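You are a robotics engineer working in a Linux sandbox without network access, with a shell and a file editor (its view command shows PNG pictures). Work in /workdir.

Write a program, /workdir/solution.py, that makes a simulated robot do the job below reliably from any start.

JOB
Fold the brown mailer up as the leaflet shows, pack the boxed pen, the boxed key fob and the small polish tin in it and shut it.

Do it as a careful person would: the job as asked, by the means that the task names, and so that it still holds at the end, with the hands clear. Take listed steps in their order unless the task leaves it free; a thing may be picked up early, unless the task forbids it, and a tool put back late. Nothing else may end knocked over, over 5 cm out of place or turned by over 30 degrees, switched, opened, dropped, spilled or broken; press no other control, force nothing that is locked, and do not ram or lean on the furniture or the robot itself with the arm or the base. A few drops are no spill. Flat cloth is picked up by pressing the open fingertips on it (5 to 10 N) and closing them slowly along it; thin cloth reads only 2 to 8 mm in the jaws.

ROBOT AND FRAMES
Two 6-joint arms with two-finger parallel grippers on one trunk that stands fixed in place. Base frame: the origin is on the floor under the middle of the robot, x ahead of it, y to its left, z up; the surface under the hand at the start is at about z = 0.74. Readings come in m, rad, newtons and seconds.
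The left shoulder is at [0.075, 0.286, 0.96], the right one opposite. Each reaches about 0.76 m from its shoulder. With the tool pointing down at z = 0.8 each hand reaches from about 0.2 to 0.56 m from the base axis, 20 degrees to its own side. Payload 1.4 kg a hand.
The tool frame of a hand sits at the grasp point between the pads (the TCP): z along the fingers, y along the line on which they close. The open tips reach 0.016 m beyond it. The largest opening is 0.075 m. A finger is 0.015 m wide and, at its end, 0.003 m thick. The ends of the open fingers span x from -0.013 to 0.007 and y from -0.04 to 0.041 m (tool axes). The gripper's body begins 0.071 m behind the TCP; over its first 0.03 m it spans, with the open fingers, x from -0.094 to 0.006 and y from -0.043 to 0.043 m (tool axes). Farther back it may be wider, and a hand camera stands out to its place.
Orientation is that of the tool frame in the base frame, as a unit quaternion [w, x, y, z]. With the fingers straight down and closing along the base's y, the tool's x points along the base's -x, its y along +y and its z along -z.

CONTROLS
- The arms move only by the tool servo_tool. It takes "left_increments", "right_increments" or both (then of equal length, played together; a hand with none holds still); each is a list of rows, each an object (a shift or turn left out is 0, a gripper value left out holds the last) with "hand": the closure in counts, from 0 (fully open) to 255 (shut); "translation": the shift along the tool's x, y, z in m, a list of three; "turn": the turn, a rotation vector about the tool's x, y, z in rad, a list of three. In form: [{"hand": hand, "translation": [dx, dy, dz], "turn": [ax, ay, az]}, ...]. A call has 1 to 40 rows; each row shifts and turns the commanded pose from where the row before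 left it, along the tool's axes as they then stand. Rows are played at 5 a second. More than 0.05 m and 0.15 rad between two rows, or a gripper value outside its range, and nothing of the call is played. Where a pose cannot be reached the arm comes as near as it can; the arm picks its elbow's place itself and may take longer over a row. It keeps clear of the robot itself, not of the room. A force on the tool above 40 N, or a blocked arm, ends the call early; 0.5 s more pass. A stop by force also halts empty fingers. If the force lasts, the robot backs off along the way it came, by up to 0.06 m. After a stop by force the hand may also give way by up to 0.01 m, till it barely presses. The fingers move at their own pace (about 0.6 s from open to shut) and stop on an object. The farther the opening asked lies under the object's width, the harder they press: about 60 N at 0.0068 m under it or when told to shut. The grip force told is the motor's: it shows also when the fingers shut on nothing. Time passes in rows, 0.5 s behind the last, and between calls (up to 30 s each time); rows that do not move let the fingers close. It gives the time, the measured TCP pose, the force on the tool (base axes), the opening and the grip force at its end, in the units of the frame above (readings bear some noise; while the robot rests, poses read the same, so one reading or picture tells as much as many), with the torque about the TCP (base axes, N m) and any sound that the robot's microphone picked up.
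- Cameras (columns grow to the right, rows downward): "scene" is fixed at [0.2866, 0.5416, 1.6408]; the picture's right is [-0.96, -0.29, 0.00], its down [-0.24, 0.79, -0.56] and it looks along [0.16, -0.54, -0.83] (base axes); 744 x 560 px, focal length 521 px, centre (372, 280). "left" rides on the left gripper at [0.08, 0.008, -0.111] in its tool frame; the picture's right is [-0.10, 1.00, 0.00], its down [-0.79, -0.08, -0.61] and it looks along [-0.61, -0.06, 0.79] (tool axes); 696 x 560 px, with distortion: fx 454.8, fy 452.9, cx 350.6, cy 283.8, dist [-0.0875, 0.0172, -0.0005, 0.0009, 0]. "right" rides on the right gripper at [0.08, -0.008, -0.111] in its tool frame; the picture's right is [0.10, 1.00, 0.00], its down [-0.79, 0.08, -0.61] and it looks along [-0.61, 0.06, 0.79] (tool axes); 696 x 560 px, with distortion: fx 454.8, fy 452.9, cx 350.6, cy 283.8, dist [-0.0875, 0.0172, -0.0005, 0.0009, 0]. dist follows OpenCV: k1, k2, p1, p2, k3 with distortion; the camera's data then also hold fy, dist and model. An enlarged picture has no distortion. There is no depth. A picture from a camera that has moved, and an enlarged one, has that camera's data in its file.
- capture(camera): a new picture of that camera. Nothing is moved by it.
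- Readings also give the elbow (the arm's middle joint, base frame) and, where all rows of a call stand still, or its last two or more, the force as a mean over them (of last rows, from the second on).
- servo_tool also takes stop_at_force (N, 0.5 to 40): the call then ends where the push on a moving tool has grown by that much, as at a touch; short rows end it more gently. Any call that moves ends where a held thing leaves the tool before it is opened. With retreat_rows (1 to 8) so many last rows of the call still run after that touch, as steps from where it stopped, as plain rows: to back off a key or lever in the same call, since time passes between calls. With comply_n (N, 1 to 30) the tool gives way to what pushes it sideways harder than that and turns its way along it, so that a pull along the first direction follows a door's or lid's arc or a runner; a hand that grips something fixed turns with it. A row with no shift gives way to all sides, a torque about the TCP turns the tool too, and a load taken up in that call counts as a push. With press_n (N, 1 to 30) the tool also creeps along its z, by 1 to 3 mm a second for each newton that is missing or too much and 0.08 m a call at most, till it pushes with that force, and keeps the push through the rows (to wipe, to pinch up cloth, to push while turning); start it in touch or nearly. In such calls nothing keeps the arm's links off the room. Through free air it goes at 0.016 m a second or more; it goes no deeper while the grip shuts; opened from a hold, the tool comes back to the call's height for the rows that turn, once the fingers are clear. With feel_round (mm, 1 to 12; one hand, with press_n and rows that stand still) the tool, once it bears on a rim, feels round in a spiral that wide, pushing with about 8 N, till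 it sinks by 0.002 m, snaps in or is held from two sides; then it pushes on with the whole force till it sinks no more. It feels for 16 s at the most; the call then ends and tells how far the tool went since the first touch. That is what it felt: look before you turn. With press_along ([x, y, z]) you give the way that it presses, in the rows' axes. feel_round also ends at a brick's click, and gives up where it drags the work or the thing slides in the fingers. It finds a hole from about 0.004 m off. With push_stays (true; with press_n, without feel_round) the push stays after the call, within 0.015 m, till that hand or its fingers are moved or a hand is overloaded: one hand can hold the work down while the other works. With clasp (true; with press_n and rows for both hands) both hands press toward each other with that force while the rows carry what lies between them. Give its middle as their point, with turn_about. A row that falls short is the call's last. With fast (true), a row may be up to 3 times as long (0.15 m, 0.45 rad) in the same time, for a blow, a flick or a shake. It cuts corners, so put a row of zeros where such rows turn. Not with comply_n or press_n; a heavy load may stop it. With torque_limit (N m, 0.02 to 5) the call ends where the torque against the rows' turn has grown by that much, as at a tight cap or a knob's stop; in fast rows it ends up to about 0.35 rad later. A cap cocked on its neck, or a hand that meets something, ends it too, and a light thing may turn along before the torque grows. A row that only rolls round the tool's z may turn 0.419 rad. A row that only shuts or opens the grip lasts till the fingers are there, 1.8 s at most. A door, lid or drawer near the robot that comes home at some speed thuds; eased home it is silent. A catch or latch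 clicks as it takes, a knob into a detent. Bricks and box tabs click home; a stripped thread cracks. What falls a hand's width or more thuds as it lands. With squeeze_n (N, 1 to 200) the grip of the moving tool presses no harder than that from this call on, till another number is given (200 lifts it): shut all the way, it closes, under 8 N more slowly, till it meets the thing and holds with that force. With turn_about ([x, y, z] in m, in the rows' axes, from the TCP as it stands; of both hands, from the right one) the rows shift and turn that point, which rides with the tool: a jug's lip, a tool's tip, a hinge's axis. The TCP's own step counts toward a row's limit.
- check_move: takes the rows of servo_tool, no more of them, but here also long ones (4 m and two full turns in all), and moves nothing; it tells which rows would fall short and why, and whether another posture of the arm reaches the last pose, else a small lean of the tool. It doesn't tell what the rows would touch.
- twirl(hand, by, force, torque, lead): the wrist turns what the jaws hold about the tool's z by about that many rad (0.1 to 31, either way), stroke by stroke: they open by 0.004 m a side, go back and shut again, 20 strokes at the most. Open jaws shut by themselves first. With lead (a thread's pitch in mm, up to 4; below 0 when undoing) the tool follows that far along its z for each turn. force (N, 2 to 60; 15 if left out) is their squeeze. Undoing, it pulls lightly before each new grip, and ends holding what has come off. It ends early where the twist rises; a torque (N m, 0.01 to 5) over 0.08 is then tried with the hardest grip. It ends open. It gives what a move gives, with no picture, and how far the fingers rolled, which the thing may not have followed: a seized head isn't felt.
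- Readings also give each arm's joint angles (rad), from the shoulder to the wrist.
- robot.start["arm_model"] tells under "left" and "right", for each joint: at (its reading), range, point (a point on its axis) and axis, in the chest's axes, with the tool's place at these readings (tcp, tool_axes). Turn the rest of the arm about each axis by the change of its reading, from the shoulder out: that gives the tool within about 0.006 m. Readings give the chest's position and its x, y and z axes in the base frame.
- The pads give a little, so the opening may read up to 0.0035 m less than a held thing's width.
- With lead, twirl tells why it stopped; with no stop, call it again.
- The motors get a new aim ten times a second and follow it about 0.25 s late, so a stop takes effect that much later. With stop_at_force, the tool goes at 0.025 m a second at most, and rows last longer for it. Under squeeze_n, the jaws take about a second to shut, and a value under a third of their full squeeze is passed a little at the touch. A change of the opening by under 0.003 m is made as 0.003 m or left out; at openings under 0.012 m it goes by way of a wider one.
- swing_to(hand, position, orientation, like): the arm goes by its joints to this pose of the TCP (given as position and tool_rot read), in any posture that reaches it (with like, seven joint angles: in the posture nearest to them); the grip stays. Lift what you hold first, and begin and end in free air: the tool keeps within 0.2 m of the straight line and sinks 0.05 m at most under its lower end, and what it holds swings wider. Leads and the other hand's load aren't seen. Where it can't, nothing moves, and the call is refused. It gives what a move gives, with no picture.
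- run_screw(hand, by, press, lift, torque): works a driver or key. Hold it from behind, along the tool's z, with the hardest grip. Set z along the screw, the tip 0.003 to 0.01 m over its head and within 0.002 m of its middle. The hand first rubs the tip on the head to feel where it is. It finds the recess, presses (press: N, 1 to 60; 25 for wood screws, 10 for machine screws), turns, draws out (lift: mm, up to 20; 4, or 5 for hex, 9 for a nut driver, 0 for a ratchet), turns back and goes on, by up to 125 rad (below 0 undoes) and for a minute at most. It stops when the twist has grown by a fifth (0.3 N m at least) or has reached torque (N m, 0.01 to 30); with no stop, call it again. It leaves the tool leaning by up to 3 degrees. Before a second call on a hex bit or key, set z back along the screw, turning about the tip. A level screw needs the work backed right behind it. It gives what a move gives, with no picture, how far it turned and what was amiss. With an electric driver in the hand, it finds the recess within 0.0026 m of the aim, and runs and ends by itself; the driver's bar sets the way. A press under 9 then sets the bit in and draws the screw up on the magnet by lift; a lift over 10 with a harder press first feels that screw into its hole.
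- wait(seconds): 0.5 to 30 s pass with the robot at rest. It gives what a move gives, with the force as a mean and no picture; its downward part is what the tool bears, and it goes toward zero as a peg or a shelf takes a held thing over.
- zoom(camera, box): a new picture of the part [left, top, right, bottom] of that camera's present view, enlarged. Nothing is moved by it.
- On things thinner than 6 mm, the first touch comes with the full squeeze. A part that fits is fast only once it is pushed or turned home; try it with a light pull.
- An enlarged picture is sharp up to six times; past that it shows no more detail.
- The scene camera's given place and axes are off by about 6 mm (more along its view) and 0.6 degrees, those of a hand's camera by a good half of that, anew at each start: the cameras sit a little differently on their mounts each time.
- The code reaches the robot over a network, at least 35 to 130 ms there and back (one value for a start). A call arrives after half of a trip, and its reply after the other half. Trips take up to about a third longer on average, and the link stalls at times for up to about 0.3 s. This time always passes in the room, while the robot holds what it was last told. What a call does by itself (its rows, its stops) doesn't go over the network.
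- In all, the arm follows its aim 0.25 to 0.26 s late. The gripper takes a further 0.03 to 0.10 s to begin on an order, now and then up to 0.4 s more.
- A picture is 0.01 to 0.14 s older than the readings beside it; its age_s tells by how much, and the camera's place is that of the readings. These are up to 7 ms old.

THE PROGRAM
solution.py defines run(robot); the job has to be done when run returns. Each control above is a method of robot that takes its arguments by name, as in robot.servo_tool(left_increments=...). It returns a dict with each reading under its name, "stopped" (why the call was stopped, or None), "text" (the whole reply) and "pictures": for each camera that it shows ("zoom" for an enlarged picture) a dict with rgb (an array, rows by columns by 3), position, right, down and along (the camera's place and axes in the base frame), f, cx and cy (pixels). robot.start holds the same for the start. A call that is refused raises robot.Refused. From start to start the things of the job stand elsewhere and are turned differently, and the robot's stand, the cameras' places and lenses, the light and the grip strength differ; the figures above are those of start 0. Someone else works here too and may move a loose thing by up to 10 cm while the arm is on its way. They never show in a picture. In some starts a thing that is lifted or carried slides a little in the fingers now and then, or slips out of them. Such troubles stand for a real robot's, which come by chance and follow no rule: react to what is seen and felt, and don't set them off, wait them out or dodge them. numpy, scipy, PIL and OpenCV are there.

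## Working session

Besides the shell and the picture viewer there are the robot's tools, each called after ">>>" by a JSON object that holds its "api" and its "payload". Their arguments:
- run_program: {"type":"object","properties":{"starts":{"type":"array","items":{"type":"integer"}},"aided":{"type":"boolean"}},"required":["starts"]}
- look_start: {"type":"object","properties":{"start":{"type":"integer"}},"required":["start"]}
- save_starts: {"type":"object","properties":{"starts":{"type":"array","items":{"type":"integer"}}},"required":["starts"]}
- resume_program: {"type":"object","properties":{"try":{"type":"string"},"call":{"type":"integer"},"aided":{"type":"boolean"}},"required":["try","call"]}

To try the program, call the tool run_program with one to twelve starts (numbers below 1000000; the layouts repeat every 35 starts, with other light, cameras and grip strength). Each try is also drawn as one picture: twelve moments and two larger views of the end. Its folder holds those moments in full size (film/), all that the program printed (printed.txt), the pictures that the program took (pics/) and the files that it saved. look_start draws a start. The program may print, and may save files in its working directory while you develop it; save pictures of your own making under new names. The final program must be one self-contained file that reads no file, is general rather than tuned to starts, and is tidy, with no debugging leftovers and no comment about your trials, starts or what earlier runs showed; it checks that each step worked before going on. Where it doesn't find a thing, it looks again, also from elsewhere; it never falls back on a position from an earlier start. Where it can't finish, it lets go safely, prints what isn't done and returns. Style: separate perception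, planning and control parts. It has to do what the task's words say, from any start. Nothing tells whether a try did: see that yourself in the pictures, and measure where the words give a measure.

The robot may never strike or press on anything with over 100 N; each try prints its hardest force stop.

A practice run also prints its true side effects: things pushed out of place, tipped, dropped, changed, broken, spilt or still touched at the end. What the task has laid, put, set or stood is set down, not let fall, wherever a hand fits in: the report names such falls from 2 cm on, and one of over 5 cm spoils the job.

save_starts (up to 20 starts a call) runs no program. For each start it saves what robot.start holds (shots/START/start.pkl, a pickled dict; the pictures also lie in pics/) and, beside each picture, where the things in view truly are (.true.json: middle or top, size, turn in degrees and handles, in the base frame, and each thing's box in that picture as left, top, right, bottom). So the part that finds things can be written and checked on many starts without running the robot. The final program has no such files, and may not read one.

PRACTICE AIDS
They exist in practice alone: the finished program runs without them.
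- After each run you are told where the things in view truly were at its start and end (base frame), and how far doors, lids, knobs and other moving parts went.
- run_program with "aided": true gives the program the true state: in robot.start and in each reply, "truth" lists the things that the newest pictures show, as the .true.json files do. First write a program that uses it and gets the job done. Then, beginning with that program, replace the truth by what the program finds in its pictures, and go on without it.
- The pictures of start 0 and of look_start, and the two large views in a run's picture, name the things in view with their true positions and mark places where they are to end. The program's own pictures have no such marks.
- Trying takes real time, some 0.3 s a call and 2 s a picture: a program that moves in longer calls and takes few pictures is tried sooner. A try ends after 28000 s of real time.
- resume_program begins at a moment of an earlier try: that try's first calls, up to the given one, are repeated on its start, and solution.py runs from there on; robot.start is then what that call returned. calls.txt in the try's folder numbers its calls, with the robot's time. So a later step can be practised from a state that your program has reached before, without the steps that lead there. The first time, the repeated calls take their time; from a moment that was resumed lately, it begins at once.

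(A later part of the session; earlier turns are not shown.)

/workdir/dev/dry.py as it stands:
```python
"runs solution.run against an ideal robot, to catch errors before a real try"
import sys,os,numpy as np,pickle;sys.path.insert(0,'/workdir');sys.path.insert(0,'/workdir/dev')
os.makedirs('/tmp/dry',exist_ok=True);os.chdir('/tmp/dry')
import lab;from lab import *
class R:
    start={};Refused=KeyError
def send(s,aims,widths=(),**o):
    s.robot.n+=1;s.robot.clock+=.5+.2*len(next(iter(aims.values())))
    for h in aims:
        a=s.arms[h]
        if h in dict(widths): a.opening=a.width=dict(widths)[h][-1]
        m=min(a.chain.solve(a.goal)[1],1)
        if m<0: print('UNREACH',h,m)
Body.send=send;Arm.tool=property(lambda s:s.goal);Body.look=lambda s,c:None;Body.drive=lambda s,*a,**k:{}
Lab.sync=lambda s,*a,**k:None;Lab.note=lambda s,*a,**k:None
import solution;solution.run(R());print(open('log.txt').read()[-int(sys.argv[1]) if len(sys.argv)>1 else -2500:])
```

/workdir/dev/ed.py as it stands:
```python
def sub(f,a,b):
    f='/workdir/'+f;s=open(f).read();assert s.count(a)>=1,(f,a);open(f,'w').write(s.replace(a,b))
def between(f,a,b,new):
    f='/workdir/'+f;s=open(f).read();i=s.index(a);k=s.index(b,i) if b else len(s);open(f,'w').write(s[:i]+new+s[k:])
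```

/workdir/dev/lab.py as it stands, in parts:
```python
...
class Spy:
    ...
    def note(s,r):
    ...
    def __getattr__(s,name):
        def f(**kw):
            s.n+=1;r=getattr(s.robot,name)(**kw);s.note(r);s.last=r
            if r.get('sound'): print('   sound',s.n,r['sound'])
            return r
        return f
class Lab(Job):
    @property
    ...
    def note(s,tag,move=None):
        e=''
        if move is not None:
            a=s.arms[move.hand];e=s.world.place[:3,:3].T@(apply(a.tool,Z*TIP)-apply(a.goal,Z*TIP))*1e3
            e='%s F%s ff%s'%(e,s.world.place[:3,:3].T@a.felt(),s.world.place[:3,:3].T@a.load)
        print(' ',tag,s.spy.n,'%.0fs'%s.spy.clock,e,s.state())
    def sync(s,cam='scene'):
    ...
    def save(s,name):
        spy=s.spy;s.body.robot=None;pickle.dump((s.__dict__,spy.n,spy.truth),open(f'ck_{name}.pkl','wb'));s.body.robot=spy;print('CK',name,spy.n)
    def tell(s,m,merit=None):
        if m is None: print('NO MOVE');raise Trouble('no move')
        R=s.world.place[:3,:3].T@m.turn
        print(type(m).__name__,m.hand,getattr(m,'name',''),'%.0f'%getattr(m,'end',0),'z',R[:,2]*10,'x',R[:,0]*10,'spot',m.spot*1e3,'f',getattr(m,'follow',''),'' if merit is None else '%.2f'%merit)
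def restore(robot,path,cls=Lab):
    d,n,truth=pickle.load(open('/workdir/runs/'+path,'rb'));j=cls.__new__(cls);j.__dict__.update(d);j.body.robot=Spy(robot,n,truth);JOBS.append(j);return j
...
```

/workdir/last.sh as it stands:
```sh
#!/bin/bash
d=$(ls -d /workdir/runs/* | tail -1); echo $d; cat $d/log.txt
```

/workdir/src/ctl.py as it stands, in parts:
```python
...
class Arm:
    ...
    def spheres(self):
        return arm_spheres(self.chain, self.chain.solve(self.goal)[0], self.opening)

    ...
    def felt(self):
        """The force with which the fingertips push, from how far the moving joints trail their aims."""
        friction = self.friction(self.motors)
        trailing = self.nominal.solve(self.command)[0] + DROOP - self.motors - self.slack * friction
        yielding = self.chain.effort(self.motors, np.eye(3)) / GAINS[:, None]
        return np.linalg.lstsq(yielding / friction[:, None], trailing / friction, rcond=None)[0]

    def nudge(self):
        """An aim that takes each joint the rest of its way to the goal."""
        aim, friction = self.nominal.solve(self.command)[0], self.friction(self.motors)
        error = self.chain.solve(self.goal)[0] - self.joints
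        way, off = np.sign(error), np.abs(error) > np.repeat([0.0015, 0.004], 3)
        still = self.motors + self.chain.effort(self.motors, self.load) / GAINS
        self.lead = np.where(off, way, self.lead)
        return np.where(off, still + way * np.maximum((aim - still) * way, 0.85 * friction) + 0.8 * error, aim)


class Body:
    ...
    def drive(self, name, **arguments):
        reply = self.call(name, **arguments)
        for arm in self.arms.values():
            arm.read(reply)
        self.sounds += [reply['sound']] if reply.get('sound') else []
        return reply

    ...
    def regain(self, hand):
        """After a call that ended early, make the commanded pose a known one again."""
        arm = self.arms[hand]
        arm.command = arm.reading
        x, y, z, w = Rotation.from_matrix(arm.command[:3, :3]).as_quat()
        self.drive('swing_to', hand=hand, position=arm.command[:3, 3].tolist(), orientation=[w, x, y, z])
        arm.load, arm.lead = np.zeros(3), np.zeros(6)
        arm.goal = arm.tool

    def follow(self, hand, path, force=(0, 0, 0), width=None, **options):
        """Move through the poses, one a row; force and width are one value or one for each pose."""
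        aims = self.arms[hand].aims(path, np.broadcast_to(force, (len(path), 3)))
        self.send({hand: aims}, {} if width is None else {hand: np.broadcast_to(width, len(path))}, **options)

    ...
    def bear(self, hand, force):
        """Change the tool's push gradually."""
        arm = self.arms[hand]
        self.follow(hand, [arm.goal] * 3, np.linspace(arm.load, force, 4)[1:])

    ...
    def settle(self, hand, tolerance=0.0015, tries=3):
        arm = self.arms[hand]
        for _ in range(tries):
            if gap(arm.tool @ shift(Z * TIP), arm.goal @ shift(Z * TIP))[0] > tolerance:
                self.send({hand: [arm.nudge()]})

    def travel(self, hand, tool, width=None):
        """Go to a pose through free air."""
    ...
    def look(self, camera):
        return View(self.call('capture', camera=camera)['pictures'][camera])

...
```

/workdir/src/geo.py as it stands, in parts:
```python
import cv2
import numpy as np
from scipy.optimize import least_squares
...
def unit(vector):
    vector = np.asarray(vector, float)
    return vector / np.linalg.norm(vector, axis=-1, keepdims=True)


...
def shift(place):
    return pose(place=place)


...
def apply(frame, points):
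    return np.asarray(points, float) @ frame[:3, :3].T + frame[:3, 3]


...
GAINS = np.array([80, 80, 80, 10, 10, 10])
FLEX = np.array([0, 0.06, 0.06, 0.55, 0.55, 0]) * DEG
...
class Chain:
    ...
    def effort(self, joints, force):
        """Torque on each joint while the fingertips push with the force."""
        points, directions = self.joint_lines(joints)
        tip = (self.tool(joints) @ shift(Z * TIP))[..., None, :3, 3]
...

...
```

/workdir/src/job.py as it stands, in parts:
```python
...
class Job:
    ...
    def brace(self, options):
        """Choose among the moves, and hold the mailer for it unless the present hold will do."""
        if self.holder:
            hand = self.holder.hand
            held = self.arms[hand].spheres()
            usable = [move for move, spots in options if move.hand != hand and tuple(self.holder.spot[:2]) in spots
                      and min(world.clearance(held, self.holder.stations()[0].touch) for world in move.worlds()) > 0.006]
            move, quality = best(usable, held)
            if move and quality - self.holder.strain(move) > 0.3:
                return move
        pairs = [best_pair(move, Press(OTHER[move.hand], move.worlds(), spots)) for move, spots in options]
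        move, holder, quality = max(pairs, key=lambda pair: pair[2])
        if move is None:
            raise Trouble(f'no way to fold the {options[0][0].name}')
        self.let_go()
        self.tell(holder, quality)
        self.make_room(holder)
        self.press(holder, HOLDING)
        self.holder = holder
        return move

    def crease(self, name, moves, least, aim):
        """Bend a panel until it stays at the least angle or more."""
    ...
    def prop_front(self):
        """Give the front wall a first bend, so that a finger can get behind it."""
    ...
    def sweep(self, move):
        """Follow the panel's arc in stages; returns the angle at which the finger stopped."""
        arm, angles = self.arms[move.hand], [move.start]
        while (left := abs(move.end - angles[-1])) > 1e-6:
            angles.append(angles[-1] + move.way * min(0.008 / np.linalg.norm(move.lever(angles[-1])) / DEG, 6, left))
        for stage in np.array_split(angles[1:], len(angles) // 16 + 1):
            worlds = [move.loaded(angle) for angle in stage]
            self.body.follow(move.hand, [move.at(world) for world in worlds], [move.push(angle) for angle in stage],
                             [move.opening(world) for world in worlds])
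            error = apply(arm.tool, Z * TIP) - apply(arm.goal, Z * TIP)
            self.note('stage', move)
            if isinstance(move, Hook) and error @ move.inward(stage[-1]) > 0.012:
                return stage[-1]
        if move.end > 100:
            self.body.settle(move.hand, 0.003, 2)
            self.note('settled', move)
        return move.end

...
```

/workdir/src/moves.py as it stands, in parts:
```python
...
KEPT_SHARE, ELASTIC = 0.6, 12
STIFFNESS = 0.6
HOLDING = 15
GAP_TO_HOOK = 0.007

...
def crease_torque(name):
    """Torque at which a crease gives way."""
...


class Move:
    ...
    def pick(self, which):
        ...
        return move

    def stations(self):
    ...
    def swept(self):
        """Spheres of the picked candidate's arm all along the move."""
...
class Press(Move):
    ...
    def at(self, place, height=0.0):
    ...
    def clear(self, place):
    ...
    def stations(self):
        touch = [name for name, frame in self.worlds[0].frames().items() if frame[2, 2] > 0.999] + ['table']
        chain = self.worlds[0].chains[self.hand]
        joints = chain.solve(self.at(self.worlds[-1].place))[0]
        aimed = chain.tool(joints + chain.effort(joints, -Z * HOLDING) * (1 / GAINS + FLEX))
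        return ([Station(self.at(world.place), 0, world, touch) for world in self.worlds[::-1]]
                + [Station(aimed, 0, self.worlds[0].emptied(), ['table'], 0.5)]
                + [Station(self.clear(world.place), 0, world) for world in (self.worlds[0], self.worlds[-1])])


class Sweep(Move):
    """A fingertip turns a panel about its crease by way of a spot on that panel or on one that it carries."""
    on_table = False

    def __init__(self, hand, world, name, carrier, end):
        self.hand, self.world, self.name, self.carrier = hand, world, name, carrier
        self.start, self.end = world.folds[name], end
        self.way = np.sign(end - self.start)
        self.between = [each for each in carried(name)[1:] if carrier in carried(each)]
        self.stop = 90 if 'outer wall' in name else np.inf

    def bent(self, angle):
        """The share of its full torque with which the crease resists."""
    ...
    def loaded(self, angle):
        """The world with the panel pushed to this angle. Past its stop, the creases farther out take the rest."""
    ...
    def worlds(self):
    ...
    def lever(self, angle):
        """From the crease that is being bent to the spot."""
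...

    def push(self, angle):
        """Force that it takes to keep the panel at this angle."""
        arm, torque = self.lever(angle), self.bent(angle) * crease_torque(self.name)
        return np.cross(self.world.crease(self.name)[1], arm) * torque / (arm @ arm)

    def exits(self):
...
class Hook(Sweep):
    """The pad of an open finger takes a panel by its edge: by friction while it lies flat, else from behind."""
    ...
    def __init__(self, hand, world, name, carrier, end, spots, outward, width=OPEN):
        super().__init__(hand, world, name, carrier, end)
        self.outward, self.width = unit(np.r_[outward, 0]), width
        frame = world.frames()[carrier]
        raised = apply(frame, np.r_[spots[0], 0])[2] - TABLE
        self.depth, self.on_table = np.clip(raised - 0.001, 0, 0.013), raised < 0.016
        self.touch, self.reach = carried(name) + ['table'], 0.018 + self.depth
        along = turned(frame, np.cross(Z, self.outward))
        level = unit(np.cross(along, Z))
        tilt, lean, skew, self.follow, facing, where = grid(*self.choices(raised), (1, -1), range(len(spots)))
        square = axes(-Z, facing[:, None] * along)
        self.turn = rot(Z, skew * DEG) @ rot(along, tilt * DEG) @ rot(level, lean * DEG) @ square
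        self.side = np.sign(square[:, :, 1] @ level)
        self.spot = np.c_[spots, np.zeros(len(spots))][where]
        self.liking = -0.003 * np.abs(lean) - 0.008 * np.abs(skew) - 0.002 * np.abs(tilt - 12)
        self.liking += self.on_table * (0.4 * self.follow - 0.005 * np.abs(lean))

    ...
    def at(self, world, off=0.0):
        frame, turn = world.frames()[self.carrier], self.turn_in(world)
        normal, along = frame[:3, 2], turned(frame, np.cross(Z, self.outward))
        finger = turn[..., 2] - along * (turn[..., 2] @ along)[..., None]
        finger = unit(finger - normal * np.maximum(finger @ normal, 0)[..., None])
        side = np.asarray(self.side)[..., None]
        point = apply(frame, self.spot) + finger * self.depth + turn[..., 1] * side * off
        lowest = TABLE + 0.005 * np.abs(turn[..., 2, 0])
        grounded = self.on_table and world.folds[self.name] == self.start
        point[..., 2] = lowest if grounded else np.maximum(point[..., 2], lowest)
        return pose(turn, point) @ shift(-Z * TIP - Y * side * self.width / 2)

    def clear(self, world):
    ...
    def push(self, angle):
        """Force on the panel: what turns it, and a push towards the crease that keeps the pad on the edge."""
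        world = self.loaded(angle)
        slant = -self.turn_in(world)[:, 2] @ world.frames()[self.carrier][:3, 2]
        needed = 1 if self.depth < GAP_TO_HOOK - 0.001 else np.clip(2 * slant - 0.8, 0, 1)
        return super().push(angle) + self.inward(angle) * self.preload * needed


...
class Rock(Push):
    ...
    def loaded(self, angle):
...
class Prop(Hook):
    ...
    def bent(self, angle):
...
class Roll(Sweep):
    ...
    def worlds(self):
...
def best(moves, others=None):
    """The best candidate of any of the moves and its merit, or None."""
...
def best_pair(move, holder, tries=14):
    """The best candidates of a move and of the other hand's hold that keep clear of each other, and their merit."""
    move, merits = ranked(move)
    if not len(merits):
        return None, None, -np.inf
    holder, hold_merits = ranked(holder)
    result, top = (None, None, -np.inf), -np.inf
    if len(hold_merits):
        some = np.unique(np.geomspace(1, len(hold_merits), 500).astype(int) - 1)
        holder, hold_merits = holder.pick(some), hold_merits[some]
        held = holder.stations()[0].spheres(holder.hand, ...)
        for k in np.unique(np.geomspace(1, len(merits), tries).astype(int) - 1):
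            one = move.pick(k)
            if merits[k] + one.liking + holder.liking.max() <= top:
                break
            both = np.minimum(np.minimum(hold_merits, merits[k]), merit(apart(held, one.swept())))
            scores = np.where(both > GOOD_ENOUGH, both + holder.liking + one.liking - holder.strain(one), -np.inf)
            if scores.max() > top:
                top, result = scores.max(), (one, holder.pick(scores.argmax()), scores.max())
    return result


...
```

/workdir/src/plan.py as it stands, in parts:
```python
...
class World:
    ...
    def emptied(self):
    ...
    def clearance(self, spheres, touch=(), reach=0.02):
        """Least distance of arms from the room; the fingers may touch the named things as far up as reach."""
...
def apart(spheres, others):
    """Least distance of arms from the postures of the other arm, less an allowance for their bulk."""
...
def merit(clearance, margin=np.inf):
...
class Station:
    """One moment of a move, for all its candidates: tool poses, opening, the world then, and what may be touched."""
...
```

View /workdir/runs/044_start17/film.png

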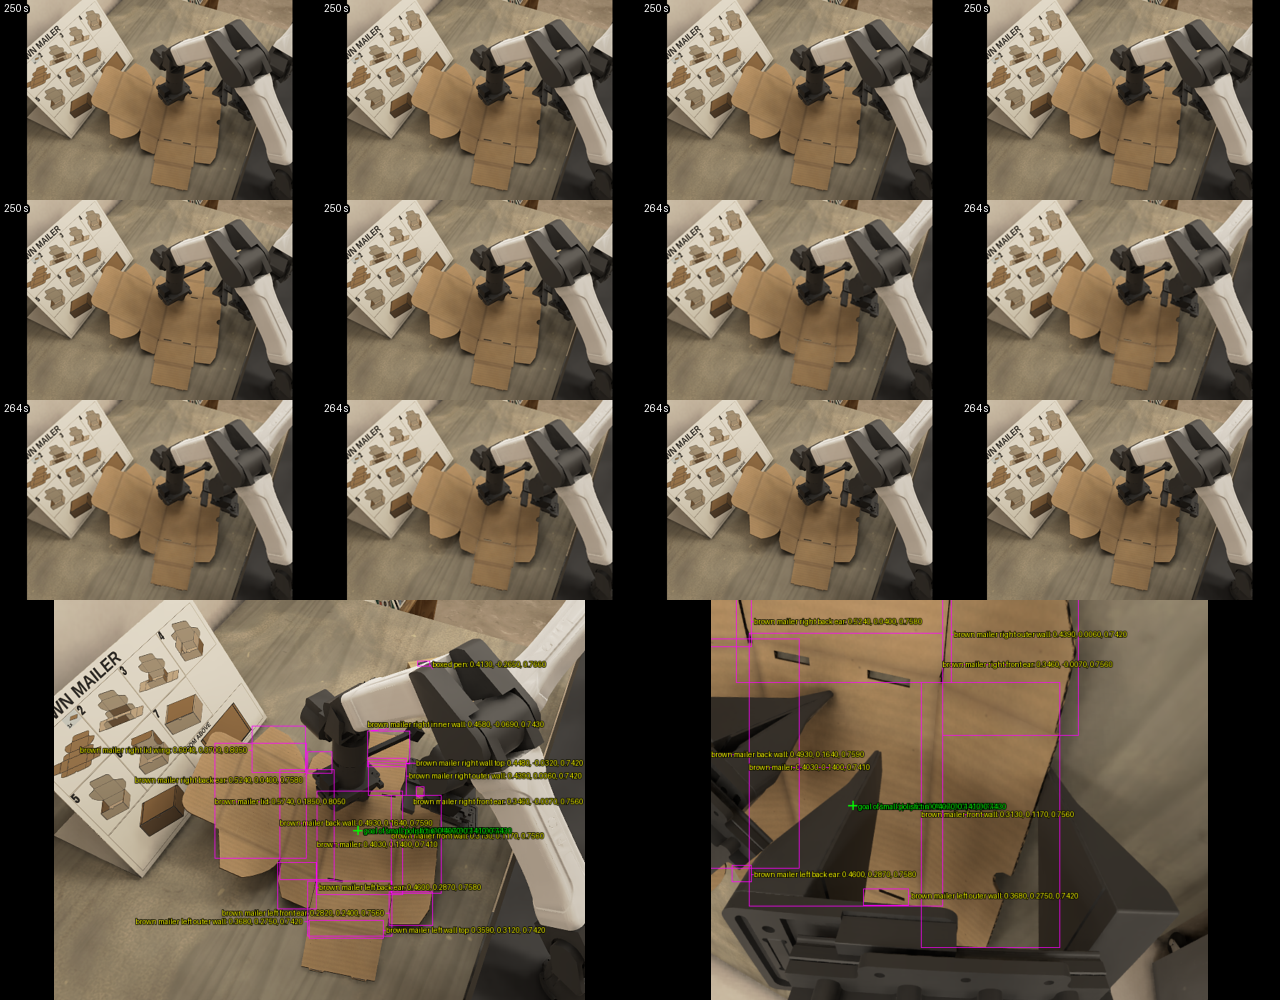

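```bash
cd /workdir; python3 - <<'E'
import sys;sys.path.insert(0,'dev')
from ed import *
sub('dev/lab.py',"""            if r.get('sound'): print('   sound',s.n,r['sound'])
""","""            if r.get('sound'): print('   sound',s.n,r['sound'])
            for k,v in r.items():
                if v and ('out of reach' in k or k=='stopped'): print('   !!',s.n,k,str(v)[:300])
""")
E
cat > solution.py <<'E'
import sys; sys.path.insert(0,'/workdir/dev')
from lab import *
@quiet
def run(robot):
    j=restore(robot,'042_start17/ck_prop.pkl');w=j.world;b=j.body;h='right';a=j.arms[h]
    m=Hook(h,w,'front wall','front wall',90,[(-.1315,-.04)],(-1,0))
    m=j.brace([(m.pick((np.abs(m.turn[:,:,2]@w.place[:3,0]-.34)<.03)&(m.follow<.2)),[(0,.03),(0,.08),(-.02,.08)])]);j.tell(m)
    print(apart(m.swept(),j.arms["left"].spheres())*1e3)
    m.depth=.008;m.preload=1.5
    b.travel(h,m.clear(w),OPEN)
    there=m.at(w);near=shift(-w.place[:3,0]*.012+Z*.002)@there
    b.go(h,near);b.settle(h);j.note('near',m)
    b.go(h,there,step=.004);j.note('there',m);b.bear(h,m.push(m.start));j.note('in',m)
    for A in np.arange(14,90,8):
        angs=[A-2,A,A+2]
        b.follow(h,[m.at(m.loaded(x)) for x in angs],[m.push(x) for x in angs]);j.note('a%d'%(A+2),m)
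    b.look(h)
E
python3 dev/dry.py
```

```text
Press left  0 z [-2.6 -5.5 -7.9] x [-8.1  5.7 -1.3] spot [ 0. 30.  3.] f  0.68
Hook right front wall 90 z [ 3.4  1.7 -9.3] x [ 0.6 -9.8 -1.6] spot [-131.5  -40.     0. ] f 0.15 
[54.5 47.2 38.1 29.1 17.7 85.2 72.8]
real 1
```

>>> {"api": "resume_program", "payload": {"try": "runs/042_start17", "call": 132, "aided": true}}

```text
start 17: the program ran to its end; ended at 283 s after 25 calls; force stops 0; side effects: mb box is still touched; mb box front is still touched; picture: runs/045_start17/film.png
truly, at the start (base frame, m): brown mailer middle [0.341, 0.09, 0.741], turned -69.0 degrees; boxed pen middle [0.413, -0.265, 0.766], turned -139.0 degrees; brown mailer inside top [0.345, 0.092, 0.743], turned -69.0 degrees; boxed key fob middle [0.37, -0.329, 0.766], turned -139.0 degrees; small polish tin middle [0.29, -0.226, 0.766], turned -139.0 degrees; brown mailer front wall middle [0.251, 0.055, 0.741], turned to 0.0 degrees (shut 90.0, open 0.0); order board middle [0.365, -0.267, 0.749], turned -139.0 degrees; brown mailer right front ear middle [0.299, -0.064, 0.741], turned to -0.0 degrees (shut 90.0, open 0.0); brown mailer right outer wall middle [0.392, -0.039, 0.741], turned to 0.0 degrees (shut 90.0, open 0.0); brown mailer left front ear middle [0.206, 0.174, 0.741], turned to -0.0 degrees (shut 90.0, open 0.0); brown mailer right inner wall middle [0.42, -0.111, 0.741], turned to 0.0 degrees (shut 90.0, open 0.0); brown mailer right wall top middle [0.406, -0.076, 0.741], turned to 0.0 degrees (shut 90.0, open 0.0); brown mailer back wall middle [0.432, 0.125, 0.741], turned to -0.0 degrees (shut 90.0, open 0.0); brown mailer left outer wall middle [0.291, 0.219, 0.741], turned to 0.0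 degrees (shut 90.0, open 0.0); brown mailer right back ear middle [0.477, 0.006, 0.741], turned to 0.0 degrees (shut 90.0, open 0.0); brown mailer left wall top middle [0.276, 0.256, 0.741], turned to 0.0 degrees (shut 90.0, open 0.0)
truly, at the end (base frame, m): brown mailer middle [0.404, 0.14, 0.741], turned -75.0 degrees; brown mailer inside top [0.408, 0.141, 0.743], turned -75.0 degrees; small polish tin middle [0.29, -0.226, 0.766], turned -139.0 degrees; brown mailer front wall middle [0.336, 0.122, 0.776], turned to 74.8 degrees (shut 90.0, open 0.0); brown mailer back wall middle [0.494, 0.164, 0.759], turned to 28.9 degrees (shut 90.0, open 0.0); brown mailer left outer wall middle [0.368, 0.274, 0.741], turned to 0.0 degrees (shut 90.0, open 0.0); brown mailer right front ear middle [0.369, -0.001, 0.774], turned to 0.0 degrees (shut 90.0, open 0.0); brown mailer left front ear middle [0.303, 0.245, 0.774], turned to 0.0 degrees (shut 90.0, open 0.0); brown mailer left back ear middle [0.46, 0.287, 0.758], turned to -0.0 degrees (shut 90.0, open 0.0); brown mailer right outer wall middle [0.44, 0.006, 0.742], turned to 0.5 degrees (shut 90.0, open 0.0); brown mailer left wall top middle [0.358, 0.312, 0.742], turned to 0.1 degrees (shut 90.0, open 0.0); brown mailer right wall top middle [0.45, -0.032, 0.742], turned to 0.1 degrees (shut 90.0, open 0.0); brown mailer right back ear middle [0.525, 0.04, 0.758], turned to 0.0 degrees (shut 90.0, open 0.0); brown mailer left inner wall middle [0.348, 0.349, 0.742], turned to -0.0 degrees (shut 90.0, open 0.0); brown mailer lid middle [0.574, 0.185, 0.805], turned to -0.2 degrees (shut 90.0, open 0.0); brown mailer left lid wing middle [0.544, 0.3, 0.805], turned to 1.0 degrees (shut 90.0, open 0.0)
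truly, parts that move: brown mailer front wall turns from 90 (shut) to 0 (open) degrees: 0 at the start, 0 to 74.8 on the way, 74.8 at the end; brown mailer right front ear turns from 90 (shut) to 0 (open) degrees: -0 at the start, -0 to -0 on the way, 0 at the end; brown mailer right outer wall turns from 90 (shut) to 0 (open) degrees: 0 at the start, 0 to 0.5 on the way, 0.5 at the end; brown mailer left front ear turns from 90 (shut) to 0 (open) degrees: -0 at the start, -0 to -0 on the way, 0 at the end; brown mailer right inner wall turns from 90 (shut) to 0 (open) degrees: 0 at the start, 0 to 0 on the way, -0 at the end; brown mailer right wall top turns from 90 (shut) to 0 (open) degrees: 0 at the start, 0 to 0.1 on the way, 0.1 at the end; brown mailer back wall turns from 90 (shut) to 0 (open) degrees: -0 at the start, -0 to 28.9 on the way, 28.9 at the end; brown mailer left outer wall turns from 90 (shut) to 0 (open) degrees: 0 at the start, 0 to 0 on the way, 0 at the end
```

```bash
cd /workdir; ./last.sh | cut -c1-250
```

```text
/workdir/runs/045_start17
Press left  0 z [-2.6 -5.5 -7.9] x [-8.1  5.7 -1.3] spot [ 0. 30.  3.] f  0.68
Hook right front wall 90 z [ 3.4  1.7 -9.3] x [ 0.6 -9.8 -1.6] spot [-131.5  -40.     0. ] f 0.15 
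[54.5 47.2 38.1 29.1 17.7 85.2 72.8]
  near 144 269s [1.  1.7 0.1] F[ 0.3 -0.4 -0.3] ff[0. 0. 0.] (0.403 0.140 0.741 y15 t0) FW=10 BW=29
  there 145 270s [-0.1  3.1  2. ] F[ 0.5 -0.3 -0.9] ff[0. 0. 0.] (0.403 0.140 0.741 y15 t0) FW=10 BW=29
  in 146 271s [-0.1  2.6  1.6] F[ 1.9 -0.1 -0.7] ff[ 1.3 -0.  -0.2] (0.403 0.140 0.741 y15 t0) FW=10 BW=29
  a16 147 273s [-0.7  1.9 -5.1] F[ 1.  -0.4  0.7] ff[1.3 0.  0.2] (0.403 0.140 0.741 y15 t0) FW=14 BW=29
  a24 148 274s [-3.   1.4 -7.3] F[ 1.3 -0.5  1.3] ff[ 1.4 -0.   0.8] (0.403 0.140 0.741 y15 t0) FW=18 BW=29
  a32 149 275s [-5.8  0.7 -7.1] F[ 2.3 -0.4  0.6] ff[ 1.5 -0.   1.1] (0.403 0.140 0.741 y15 t0) FW=24 BW=29
  a40 150 276s [-9.1  0.8 -5.9] F[ 2.3 -0.5  1.3] ff[ 1.4 -0.   1. ] (0.404 0.140 0.741 y15 t0) FW=29 BW=29
  a48 151 277s [-12.2   0.2  -6.8] F[ 2.8 -0.4  1.3] ff[1.4 0.  1. ] (0.404 0.140 0.741 y15 t0) FW=34 BW=29
  a56 152 279s [-14.1   0.   -6.1] F[ 3.1 -0.4  1. ] ff[1.4 0.  1. ] (0.404 0.140 0.741 y15 t0) FW=41 BW=29
  a64 153 280s [-16.7  -0.3  -5.8] F[ 3.4 -0.5  0.9] ff[ 1.5 -0.   0.8] (0.404 0.140 0.741 y15 t0) FW=47 BW=29
  a72 154 281s [-16.8  -0.7  -3. ] F[ 4.4  0.1 -1.4] ff[ 1.6 -0.   0.6] (0.404 0.140 0.741 y15 t0) FW=56 BW=29
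  a80 155 282s [-18.1  -0.7  -0.8] F[ 4.3 -0.1 -1.1] ff[1.7 0.  0.3] (0.404 0.140 0.741 y15 t0) FW=64 BW=29
  a88 156 283s [-14.7  -0.8   3.2] F[ 4.3  0.3 -2.5] ff[ 1.7 -0.   0.1] (0.404 0.140 0.741 y15 t0) FW=75 BW=29
real 36
```

```bash
cd /workdir; python3 - <<'E'
import sys;sys.path.insert(0,'dev')
from ed import *
sub('src/moves.py',"STIFFNESS = 0.6","STIFFNESS = 1.0")
sub('src/moves.py',"GAP_TO_HOOK = 0.007","GAP_TO_HOOK = 0.008")
sub('src/moves.py',"""        self.depth, self.on_table = np.clip(raised - 0.001, 0, 0.013), raised < 0.016
""","""        self.on_table = raised < GAP_TO_HOOK
        self.depth = np.clip(raised - (0.001 if self.on_table else 0.0035), 0, 0.013)
""")
sub('src/moves.py',"""        point = apply(frame, self.spot) + finger * self.depth + turn[..., 1] * side * off
""","""        point = apply(frame, self.spot) + finger * self.depth + np.maximum(turn[..., 1] * side, [-1, -1, 0]) * off
""")
sub('src/moves.py',"""        needed = 1 if self.depth < GAP_TO_HOOK - 0.001 else np.clip(2 * slant - 0.8, 0, 1)
""","""        needed = 1 if self.on_table else np.clip(1.5 * slant - 0.8, 0, 1)
""")
sub('src/moves.py',"""    def push(self, angle):
        \"\"\"Force that it takes to keep the panel at this angle.\"\"\"
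        arm, torque = self.lever(angle), self.bent(angle) * crease_torque(self.name)
        return np.cross(self.world.crease(self.name)[1], arm) * torque / (arm @ arm)
""","""    def ahead(self, angle):
        return unit(np.cross(self.world.crease(self.name)[1], self.lever(angle)))

    def resistance(self, angle):
        return self.bent(angle) * crease_torque(self.name) / np.linalg.norm(self.lever(angle))

    def push(self, angle):
        \"\"\"Force that it takes to keep the panel at this angle.\"\"\"
        return self.ahead(angle) * self.resistance(angle) * self.stiffer
""")
sub('src/moves.py',"""    on_table = False

    def __init__(self, hand, world, name, carrier, end):""","""    on_table, stiffer = False, 1.0

    def __init__(self, hand, world, name, carrier, end):""")
sub('src/moves.py',"""    def push(self, angle):
        return np.zeros(3)
""","""    def resistance(self, angle):
        return -0.3
""")
sub('src/moves.py',"""    def push(self, angle):
        return super().push(angle) * np.interp(angle, (190, 220), (1, 0))
""","""    def resistance(self, angle):
        return super().resistance(angle) * np.interp(angle, (190, 220), (1, 0.01))
""")
sub('src/moves.py',"""        return ([Station(self.at(world.place), 0, world, touch) for world in self.worlds[::-1]]
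                + [Station(aimed, 0, self.worlds[0].emptied(), ['table'], 0.5)]
""","""        return ([Station(aimed, 0, self.worlds[0].emptied(), ['table'], 0.5)]
                + [Station(self.at(world.place), 0, world, touch) for world in self.worlds[::-1]]
""")
sub('src/moves.py',"""        held = holder.stations()[0].spheres(holder.hand, ...)
""","""        held = np.array([station.spheres(holder.hand, ...) for station in holder.stations()[:2]])
""")
sub('src/moves.py',"merit(apart(held, one.swept())))","merit(apart(held, one.swept()).min(0)))")
sub('src/job.py',"""            held = self.arms[hand].spheres()
            usable = [move for move, spots in options if move.hand != hand and tuple(self.holder.spot[:2]) in spots
                      and min(world.clearance(held, self.holder.stations()[0].touch) for world in move.worlds()) > 0.006]
            move, quality = best(usable, held)
""","""            held, touch = self.holder.swept()[:2], self.holder.stations()[1].touch
            usable = [move for move, spots in options if move.hand != hand and tuple(self.holder.spot[:2]) in spots
                      and min(world.clearance(held[1], touch) for world in move.worlds()) > 0.006]
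            move, quality = best(usable, held)
""")
sub('src/job.py',"len(angles) // 16 + 1):","len(angles) // (16 if move.on_table else 6) + 1):")
sub('src/job.py',"""                return stage[-1]
""","""                return stage[-1]
            ahead = move.ahead(stage[-1])
            missing = -(error @ ahead) / arm.give(ahead)
            move.stiffer = np.clip(move.stiffer + 0.7 * missing / move.resistance(stage[-1]), 0.5, 2.2)
""")
sub('src/ctl.py',"""    def nudge(self):""","""    def give(self, direction):
        \"\"\"How far the fingertips yield along the direction for each newton.\"\"\"
        return self.chain.effort(self.motors, direction) ** 2 @ (1 / GAINS + FLEX)

    def nudge(self):""")
sub('src/ctl.py',"""        self.drive('swing_to', hand=hand, position=arm.command[:3, 3].tolist(), orientation=[w, x, y, z])
""","""        with suppress(Trouble):
            self.drive('swing_to', hand=hand, position=arm.command[:3, 3].tolist(), orientation=[w, x, y, z])
""")
sub('src/geo.py',"import cv2\n","from contextlib import suppress\n\nimport cv2\n")
sub('dev/lab.py',"""e='%s F%s ff%s'%(e,s.world.place[:3,:3].T@a.felt(),s.world.place[:3,:3].T@a.load)""","""e='%s F%s k%.1f'%(e,s.world.place[:3,:3].T@a.felt(),getattr(move,'stiffer',0))""")
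E
cat > solution.py <<'E'
import sys; sys.path.insert(0,'/workdir/dev')
from lab import *
@quiet
def run(robot):
    j=restore(robot,'032_start17/ck_b30.pkl');w=j.world;b=j.body
    j.prop_front();j.sync('right');j.note('propped');j.save('prop')
    j.crease('back wall',wall_moves,72,85);j.save('back')
    j.crease('front wall',wall_moves,78,85);j.save('front')
    for n in ('right back ear','right front ear','left back ear','left front ear'): j.crease(n,ear_moves,75,85)
    j.save('ears')
E
python3 dev/dry.py
```

```text
Rock left back wall 12 z [ 3.  -0.8 -9.5] x [-0.3 10.  -0.9] spot [160.  20.   3.] f 0.0 
Prop right front wall 42 z [ 5.7 -0.  -8.2] x [ -0. -10.   0.] spot [-131.5  -75.     0. ] f 0 
Press left  0 z [-4.3 -4.3 -7.9] x [ 0.8  8.6 -5.1] spot [ 10. -80.   3.] f  
CK prop 124
Press right  0 z [ 3.   3.  -9.1] x [-5.9  8.1  0.7] spot [ -20. -165.    3.] f  0.35
Hook left back wall 154 z [-0.1 -2.6 -9.7] x [-0.3 -9.7  2.6] spot [234.5 119.5   0. ] f 0.0 
CK back 145
Press left  0 z [ 1.1 -4.1 -9.1] x [ 1.3  9.1 -3.9] spot [10. 80.  3.] f  0.50
Hook right front wall 90 z [ 4.7  3.4 -8.1] x [ 1.7 -9.4 -3. ] spot [-131.5  -40.     0. ] f 0.15 
Press right  0 z [ 4.3  4.3 -7.9] x [-9.   1.3 -4.2] spot [  20. -165.    3.] f  0.61
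Hook left front wall 154 z [ 4.8 -2.6 -8.4] x [ 1.3  9.7 -2.2] spot [-131.5  -75.     0. ] f 0.0 
CK front 176
Press left  0 z [ 1.6 -5.9 -7.9] x [-8.3  3.5 -4.3] spot [-30. -30.   3.] f  0.40
Push right right back ear 154 z [ 2.1  7.8 -5.9] x [ 5.  -6.  -6.2] spot [ 115. -135.    0.] f 0.0 
Push right right front ear 154 z [ 5.3  3.4 -7.8] x [-6.2 -4.7 -6.3] spot [-115. -135.    0.] f 0.6 
Press right  0 z [ 4.3  4.3 -7.9] x [-9.   1.3 -4.2] spot [-10.  30.   3.] f  0.43
Push left left back ear 154 z [-0.9 -6.1 -7.9] x [-6.3 -5.8  5.2] spot [115. 135.   0.] f 0.3 
Push left left front ear 154 z [ 0.8 -3.  -9.5] x [-9.8  1.4 -1.3] spot [-115.  135.    0.] f 0.0 
CK ears 233
real 26
```

>>> {"api": "resume_program", "payload": {"try": "runs/032_start17", "call": 107, "aided": true}}

```text
start 17: the program ran to its end; ended at 485 s after 168 calls; force stops 0; side effects: mb box is still touched; picture: runs/046_start17/film.png
truly, at the start (base frame, m): brown mailer middle [0.341, 0.09, 0.741], turned -69.0 degrees; boxed pen middle [0.413, -0.265, 0.766], turned -139.0 degrees; brown mailer inside top [0.345, 0.092, 0.743], turned -69.0 degrees; boxed key fob middle [0.37, -0.329, 0.766], turned -139.0 degrees; small polish tin middle [0.29, -0.226, 0.766], turned -139.0 degrees; brown mailer front wall middle [0.251, 0.055, 0.741], turned to 0.0 degrees (shut 90.0, open 0.0); order board middle [0.365, -0.267, 0.749], turned -139.0 degrees; brown mailer right front ear middle [0.299, -0.064, 0.741], turned to -0.0 degrees (shut 90.0, open 0.0); brown mailer right outer wall middle [0.392, -0.039, 0.741], turned to 0.0 degrees (shut 90.0, open 0.0); brown mailer left front ear middle [0.206, 0.174, 0.741], turned to -0.0 degrees (shut 90.0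, open 0.0); brown mailer right inner wall middle [0.42, -0.111, 0.741], turned to 0.0 degrees (shut 90.0, open 0.0); brown mailer right wall top middle [0.406, -0.076, 0.741], turned to 0.0 degrees (shut 90.0, open 0.0); brown mailer back wall middle [0.432, 0.125, 0.741], turned to -0.0 degrees (shut 90.0, open 0.0); brown mailer left outer wall middle [0.291, 0.219, 0.741], turned to 0.0 degrees (shut 90.0, open 0.0); brown mailer right back ear middle [0.477, 0.006, 0.741], turned to 0.0 degrees (shut 90.0, open 0.0); brown mailer left wall top middle [0.276, 0.256, 0.741], turned to 0.0 degrees (shut 90.0, open 0.0)
truly, at the end (base frame, m): brown mailer middle [0.44, 0.165, 0.741], turned -90.0 degrees; boxed pen middle [0.413, -0.265, 0.766], turned -139.0 degrees; brown mailer inside top [0.444, 0.165, 0.743], turned -90.0 degrees; brown mailer right back ear middle [0.498, 0.059, 0.785], turned to 74.9 degrees (shut 90.0, open 0.0); brown mailer right outer wall middle [0.441, 0.026, 0.741], turned to -0.0 degrees (shut 90.0, open 0.0); brown mailer right front ear middle [0.377, 0.037, 0.776], turned to 3.3 degrees (shut 90.0, open 0.0); brown mailer right wall top middle [0.441, -0.012, 0.742], turned to 0.5 degrees (shut 90.0, open 0.0); brown mailer back wall middle [0.521, 0.166, 0.772], turned to 57.5 degrees (shut 90.0, open 0.0); brown mailer front wall middle [0.375, 0.165, 0.777], turned to 83.5 degrees (shut 90.0, open 0.0); brown mailer right inner wall middle [0.441, -0.051, 0.742], turned to -0.0 degrees (shut 90.0, open 0.0); brown mailer right lid wing middle [0.567, 0.048, 0.856], turned to -0.1 degrees (shut 90.0, open 0.0); brown mailer lid middle [0.566, 0.166, 0.855], turned to 6.4 degrees (shut 90.0, open 0.0); brown mailer left outer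 wall middle [0.439, 0.304, 0.742], turned to 0.0 degrees (shut 90.0, open 0.0); brown mailer left back ear middle [0.519, 0.294, 0.77], turned to -0.9 degrees (shut 90.0, open 0.0); brown mailer left front ear middle [0.37, 0.292, 0.775], turned to -8.0 degrees (shut 90.0, open 0.0); brown mailer left lid wing middle [0.565, 0.285, 0.856], turned to 1.4 degrees (shut 90.0, open 0.0)
truly, parts that move: brown mailer front wall turns from 90 (shut) to 0 (open) degrees: 0 at the start, 0 to 147.5 on the way, 83.5 at the end; brown mailer right front ear turns from 90 (shut) to 0 (open) degrees: -0 at the start, -22.4 to 18.1 on the way, 3.3 at the end; brown mailer right outer wall turns from 90 (shut) to 0 (open) degrees: 0 at the start, 0 to 0.6 on the way, -0 at the end; brown mailer left front ear turns from 90 (shut) to 0 (open) degrees: -0 at the start, -22.4 to -0 on the way, -8 at the end; brown mailer right inner wall turns from 90 (shut) to 0 (open) degrees: 0 at the start, 0 to 0 on the way, -0 at the end; brown mailer right wall top turns from 90 (shut) to 0 (open) degrees: 0 at the start, 0 to 0.5 on the way, 0.5 at the end; brown mailer back wall turns from 90 (shut) to 0 (open) degrees: -0 at the start, -0 to 79.1 on the way, 57.5 at the end; brown mailer left outer wall turns from 90 (shut) to 0 (open) degrees: 0 at the start, 0 to 0.1 on the way, 0 at the end
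EXC Trouble('no way to fold the right front ear')
```

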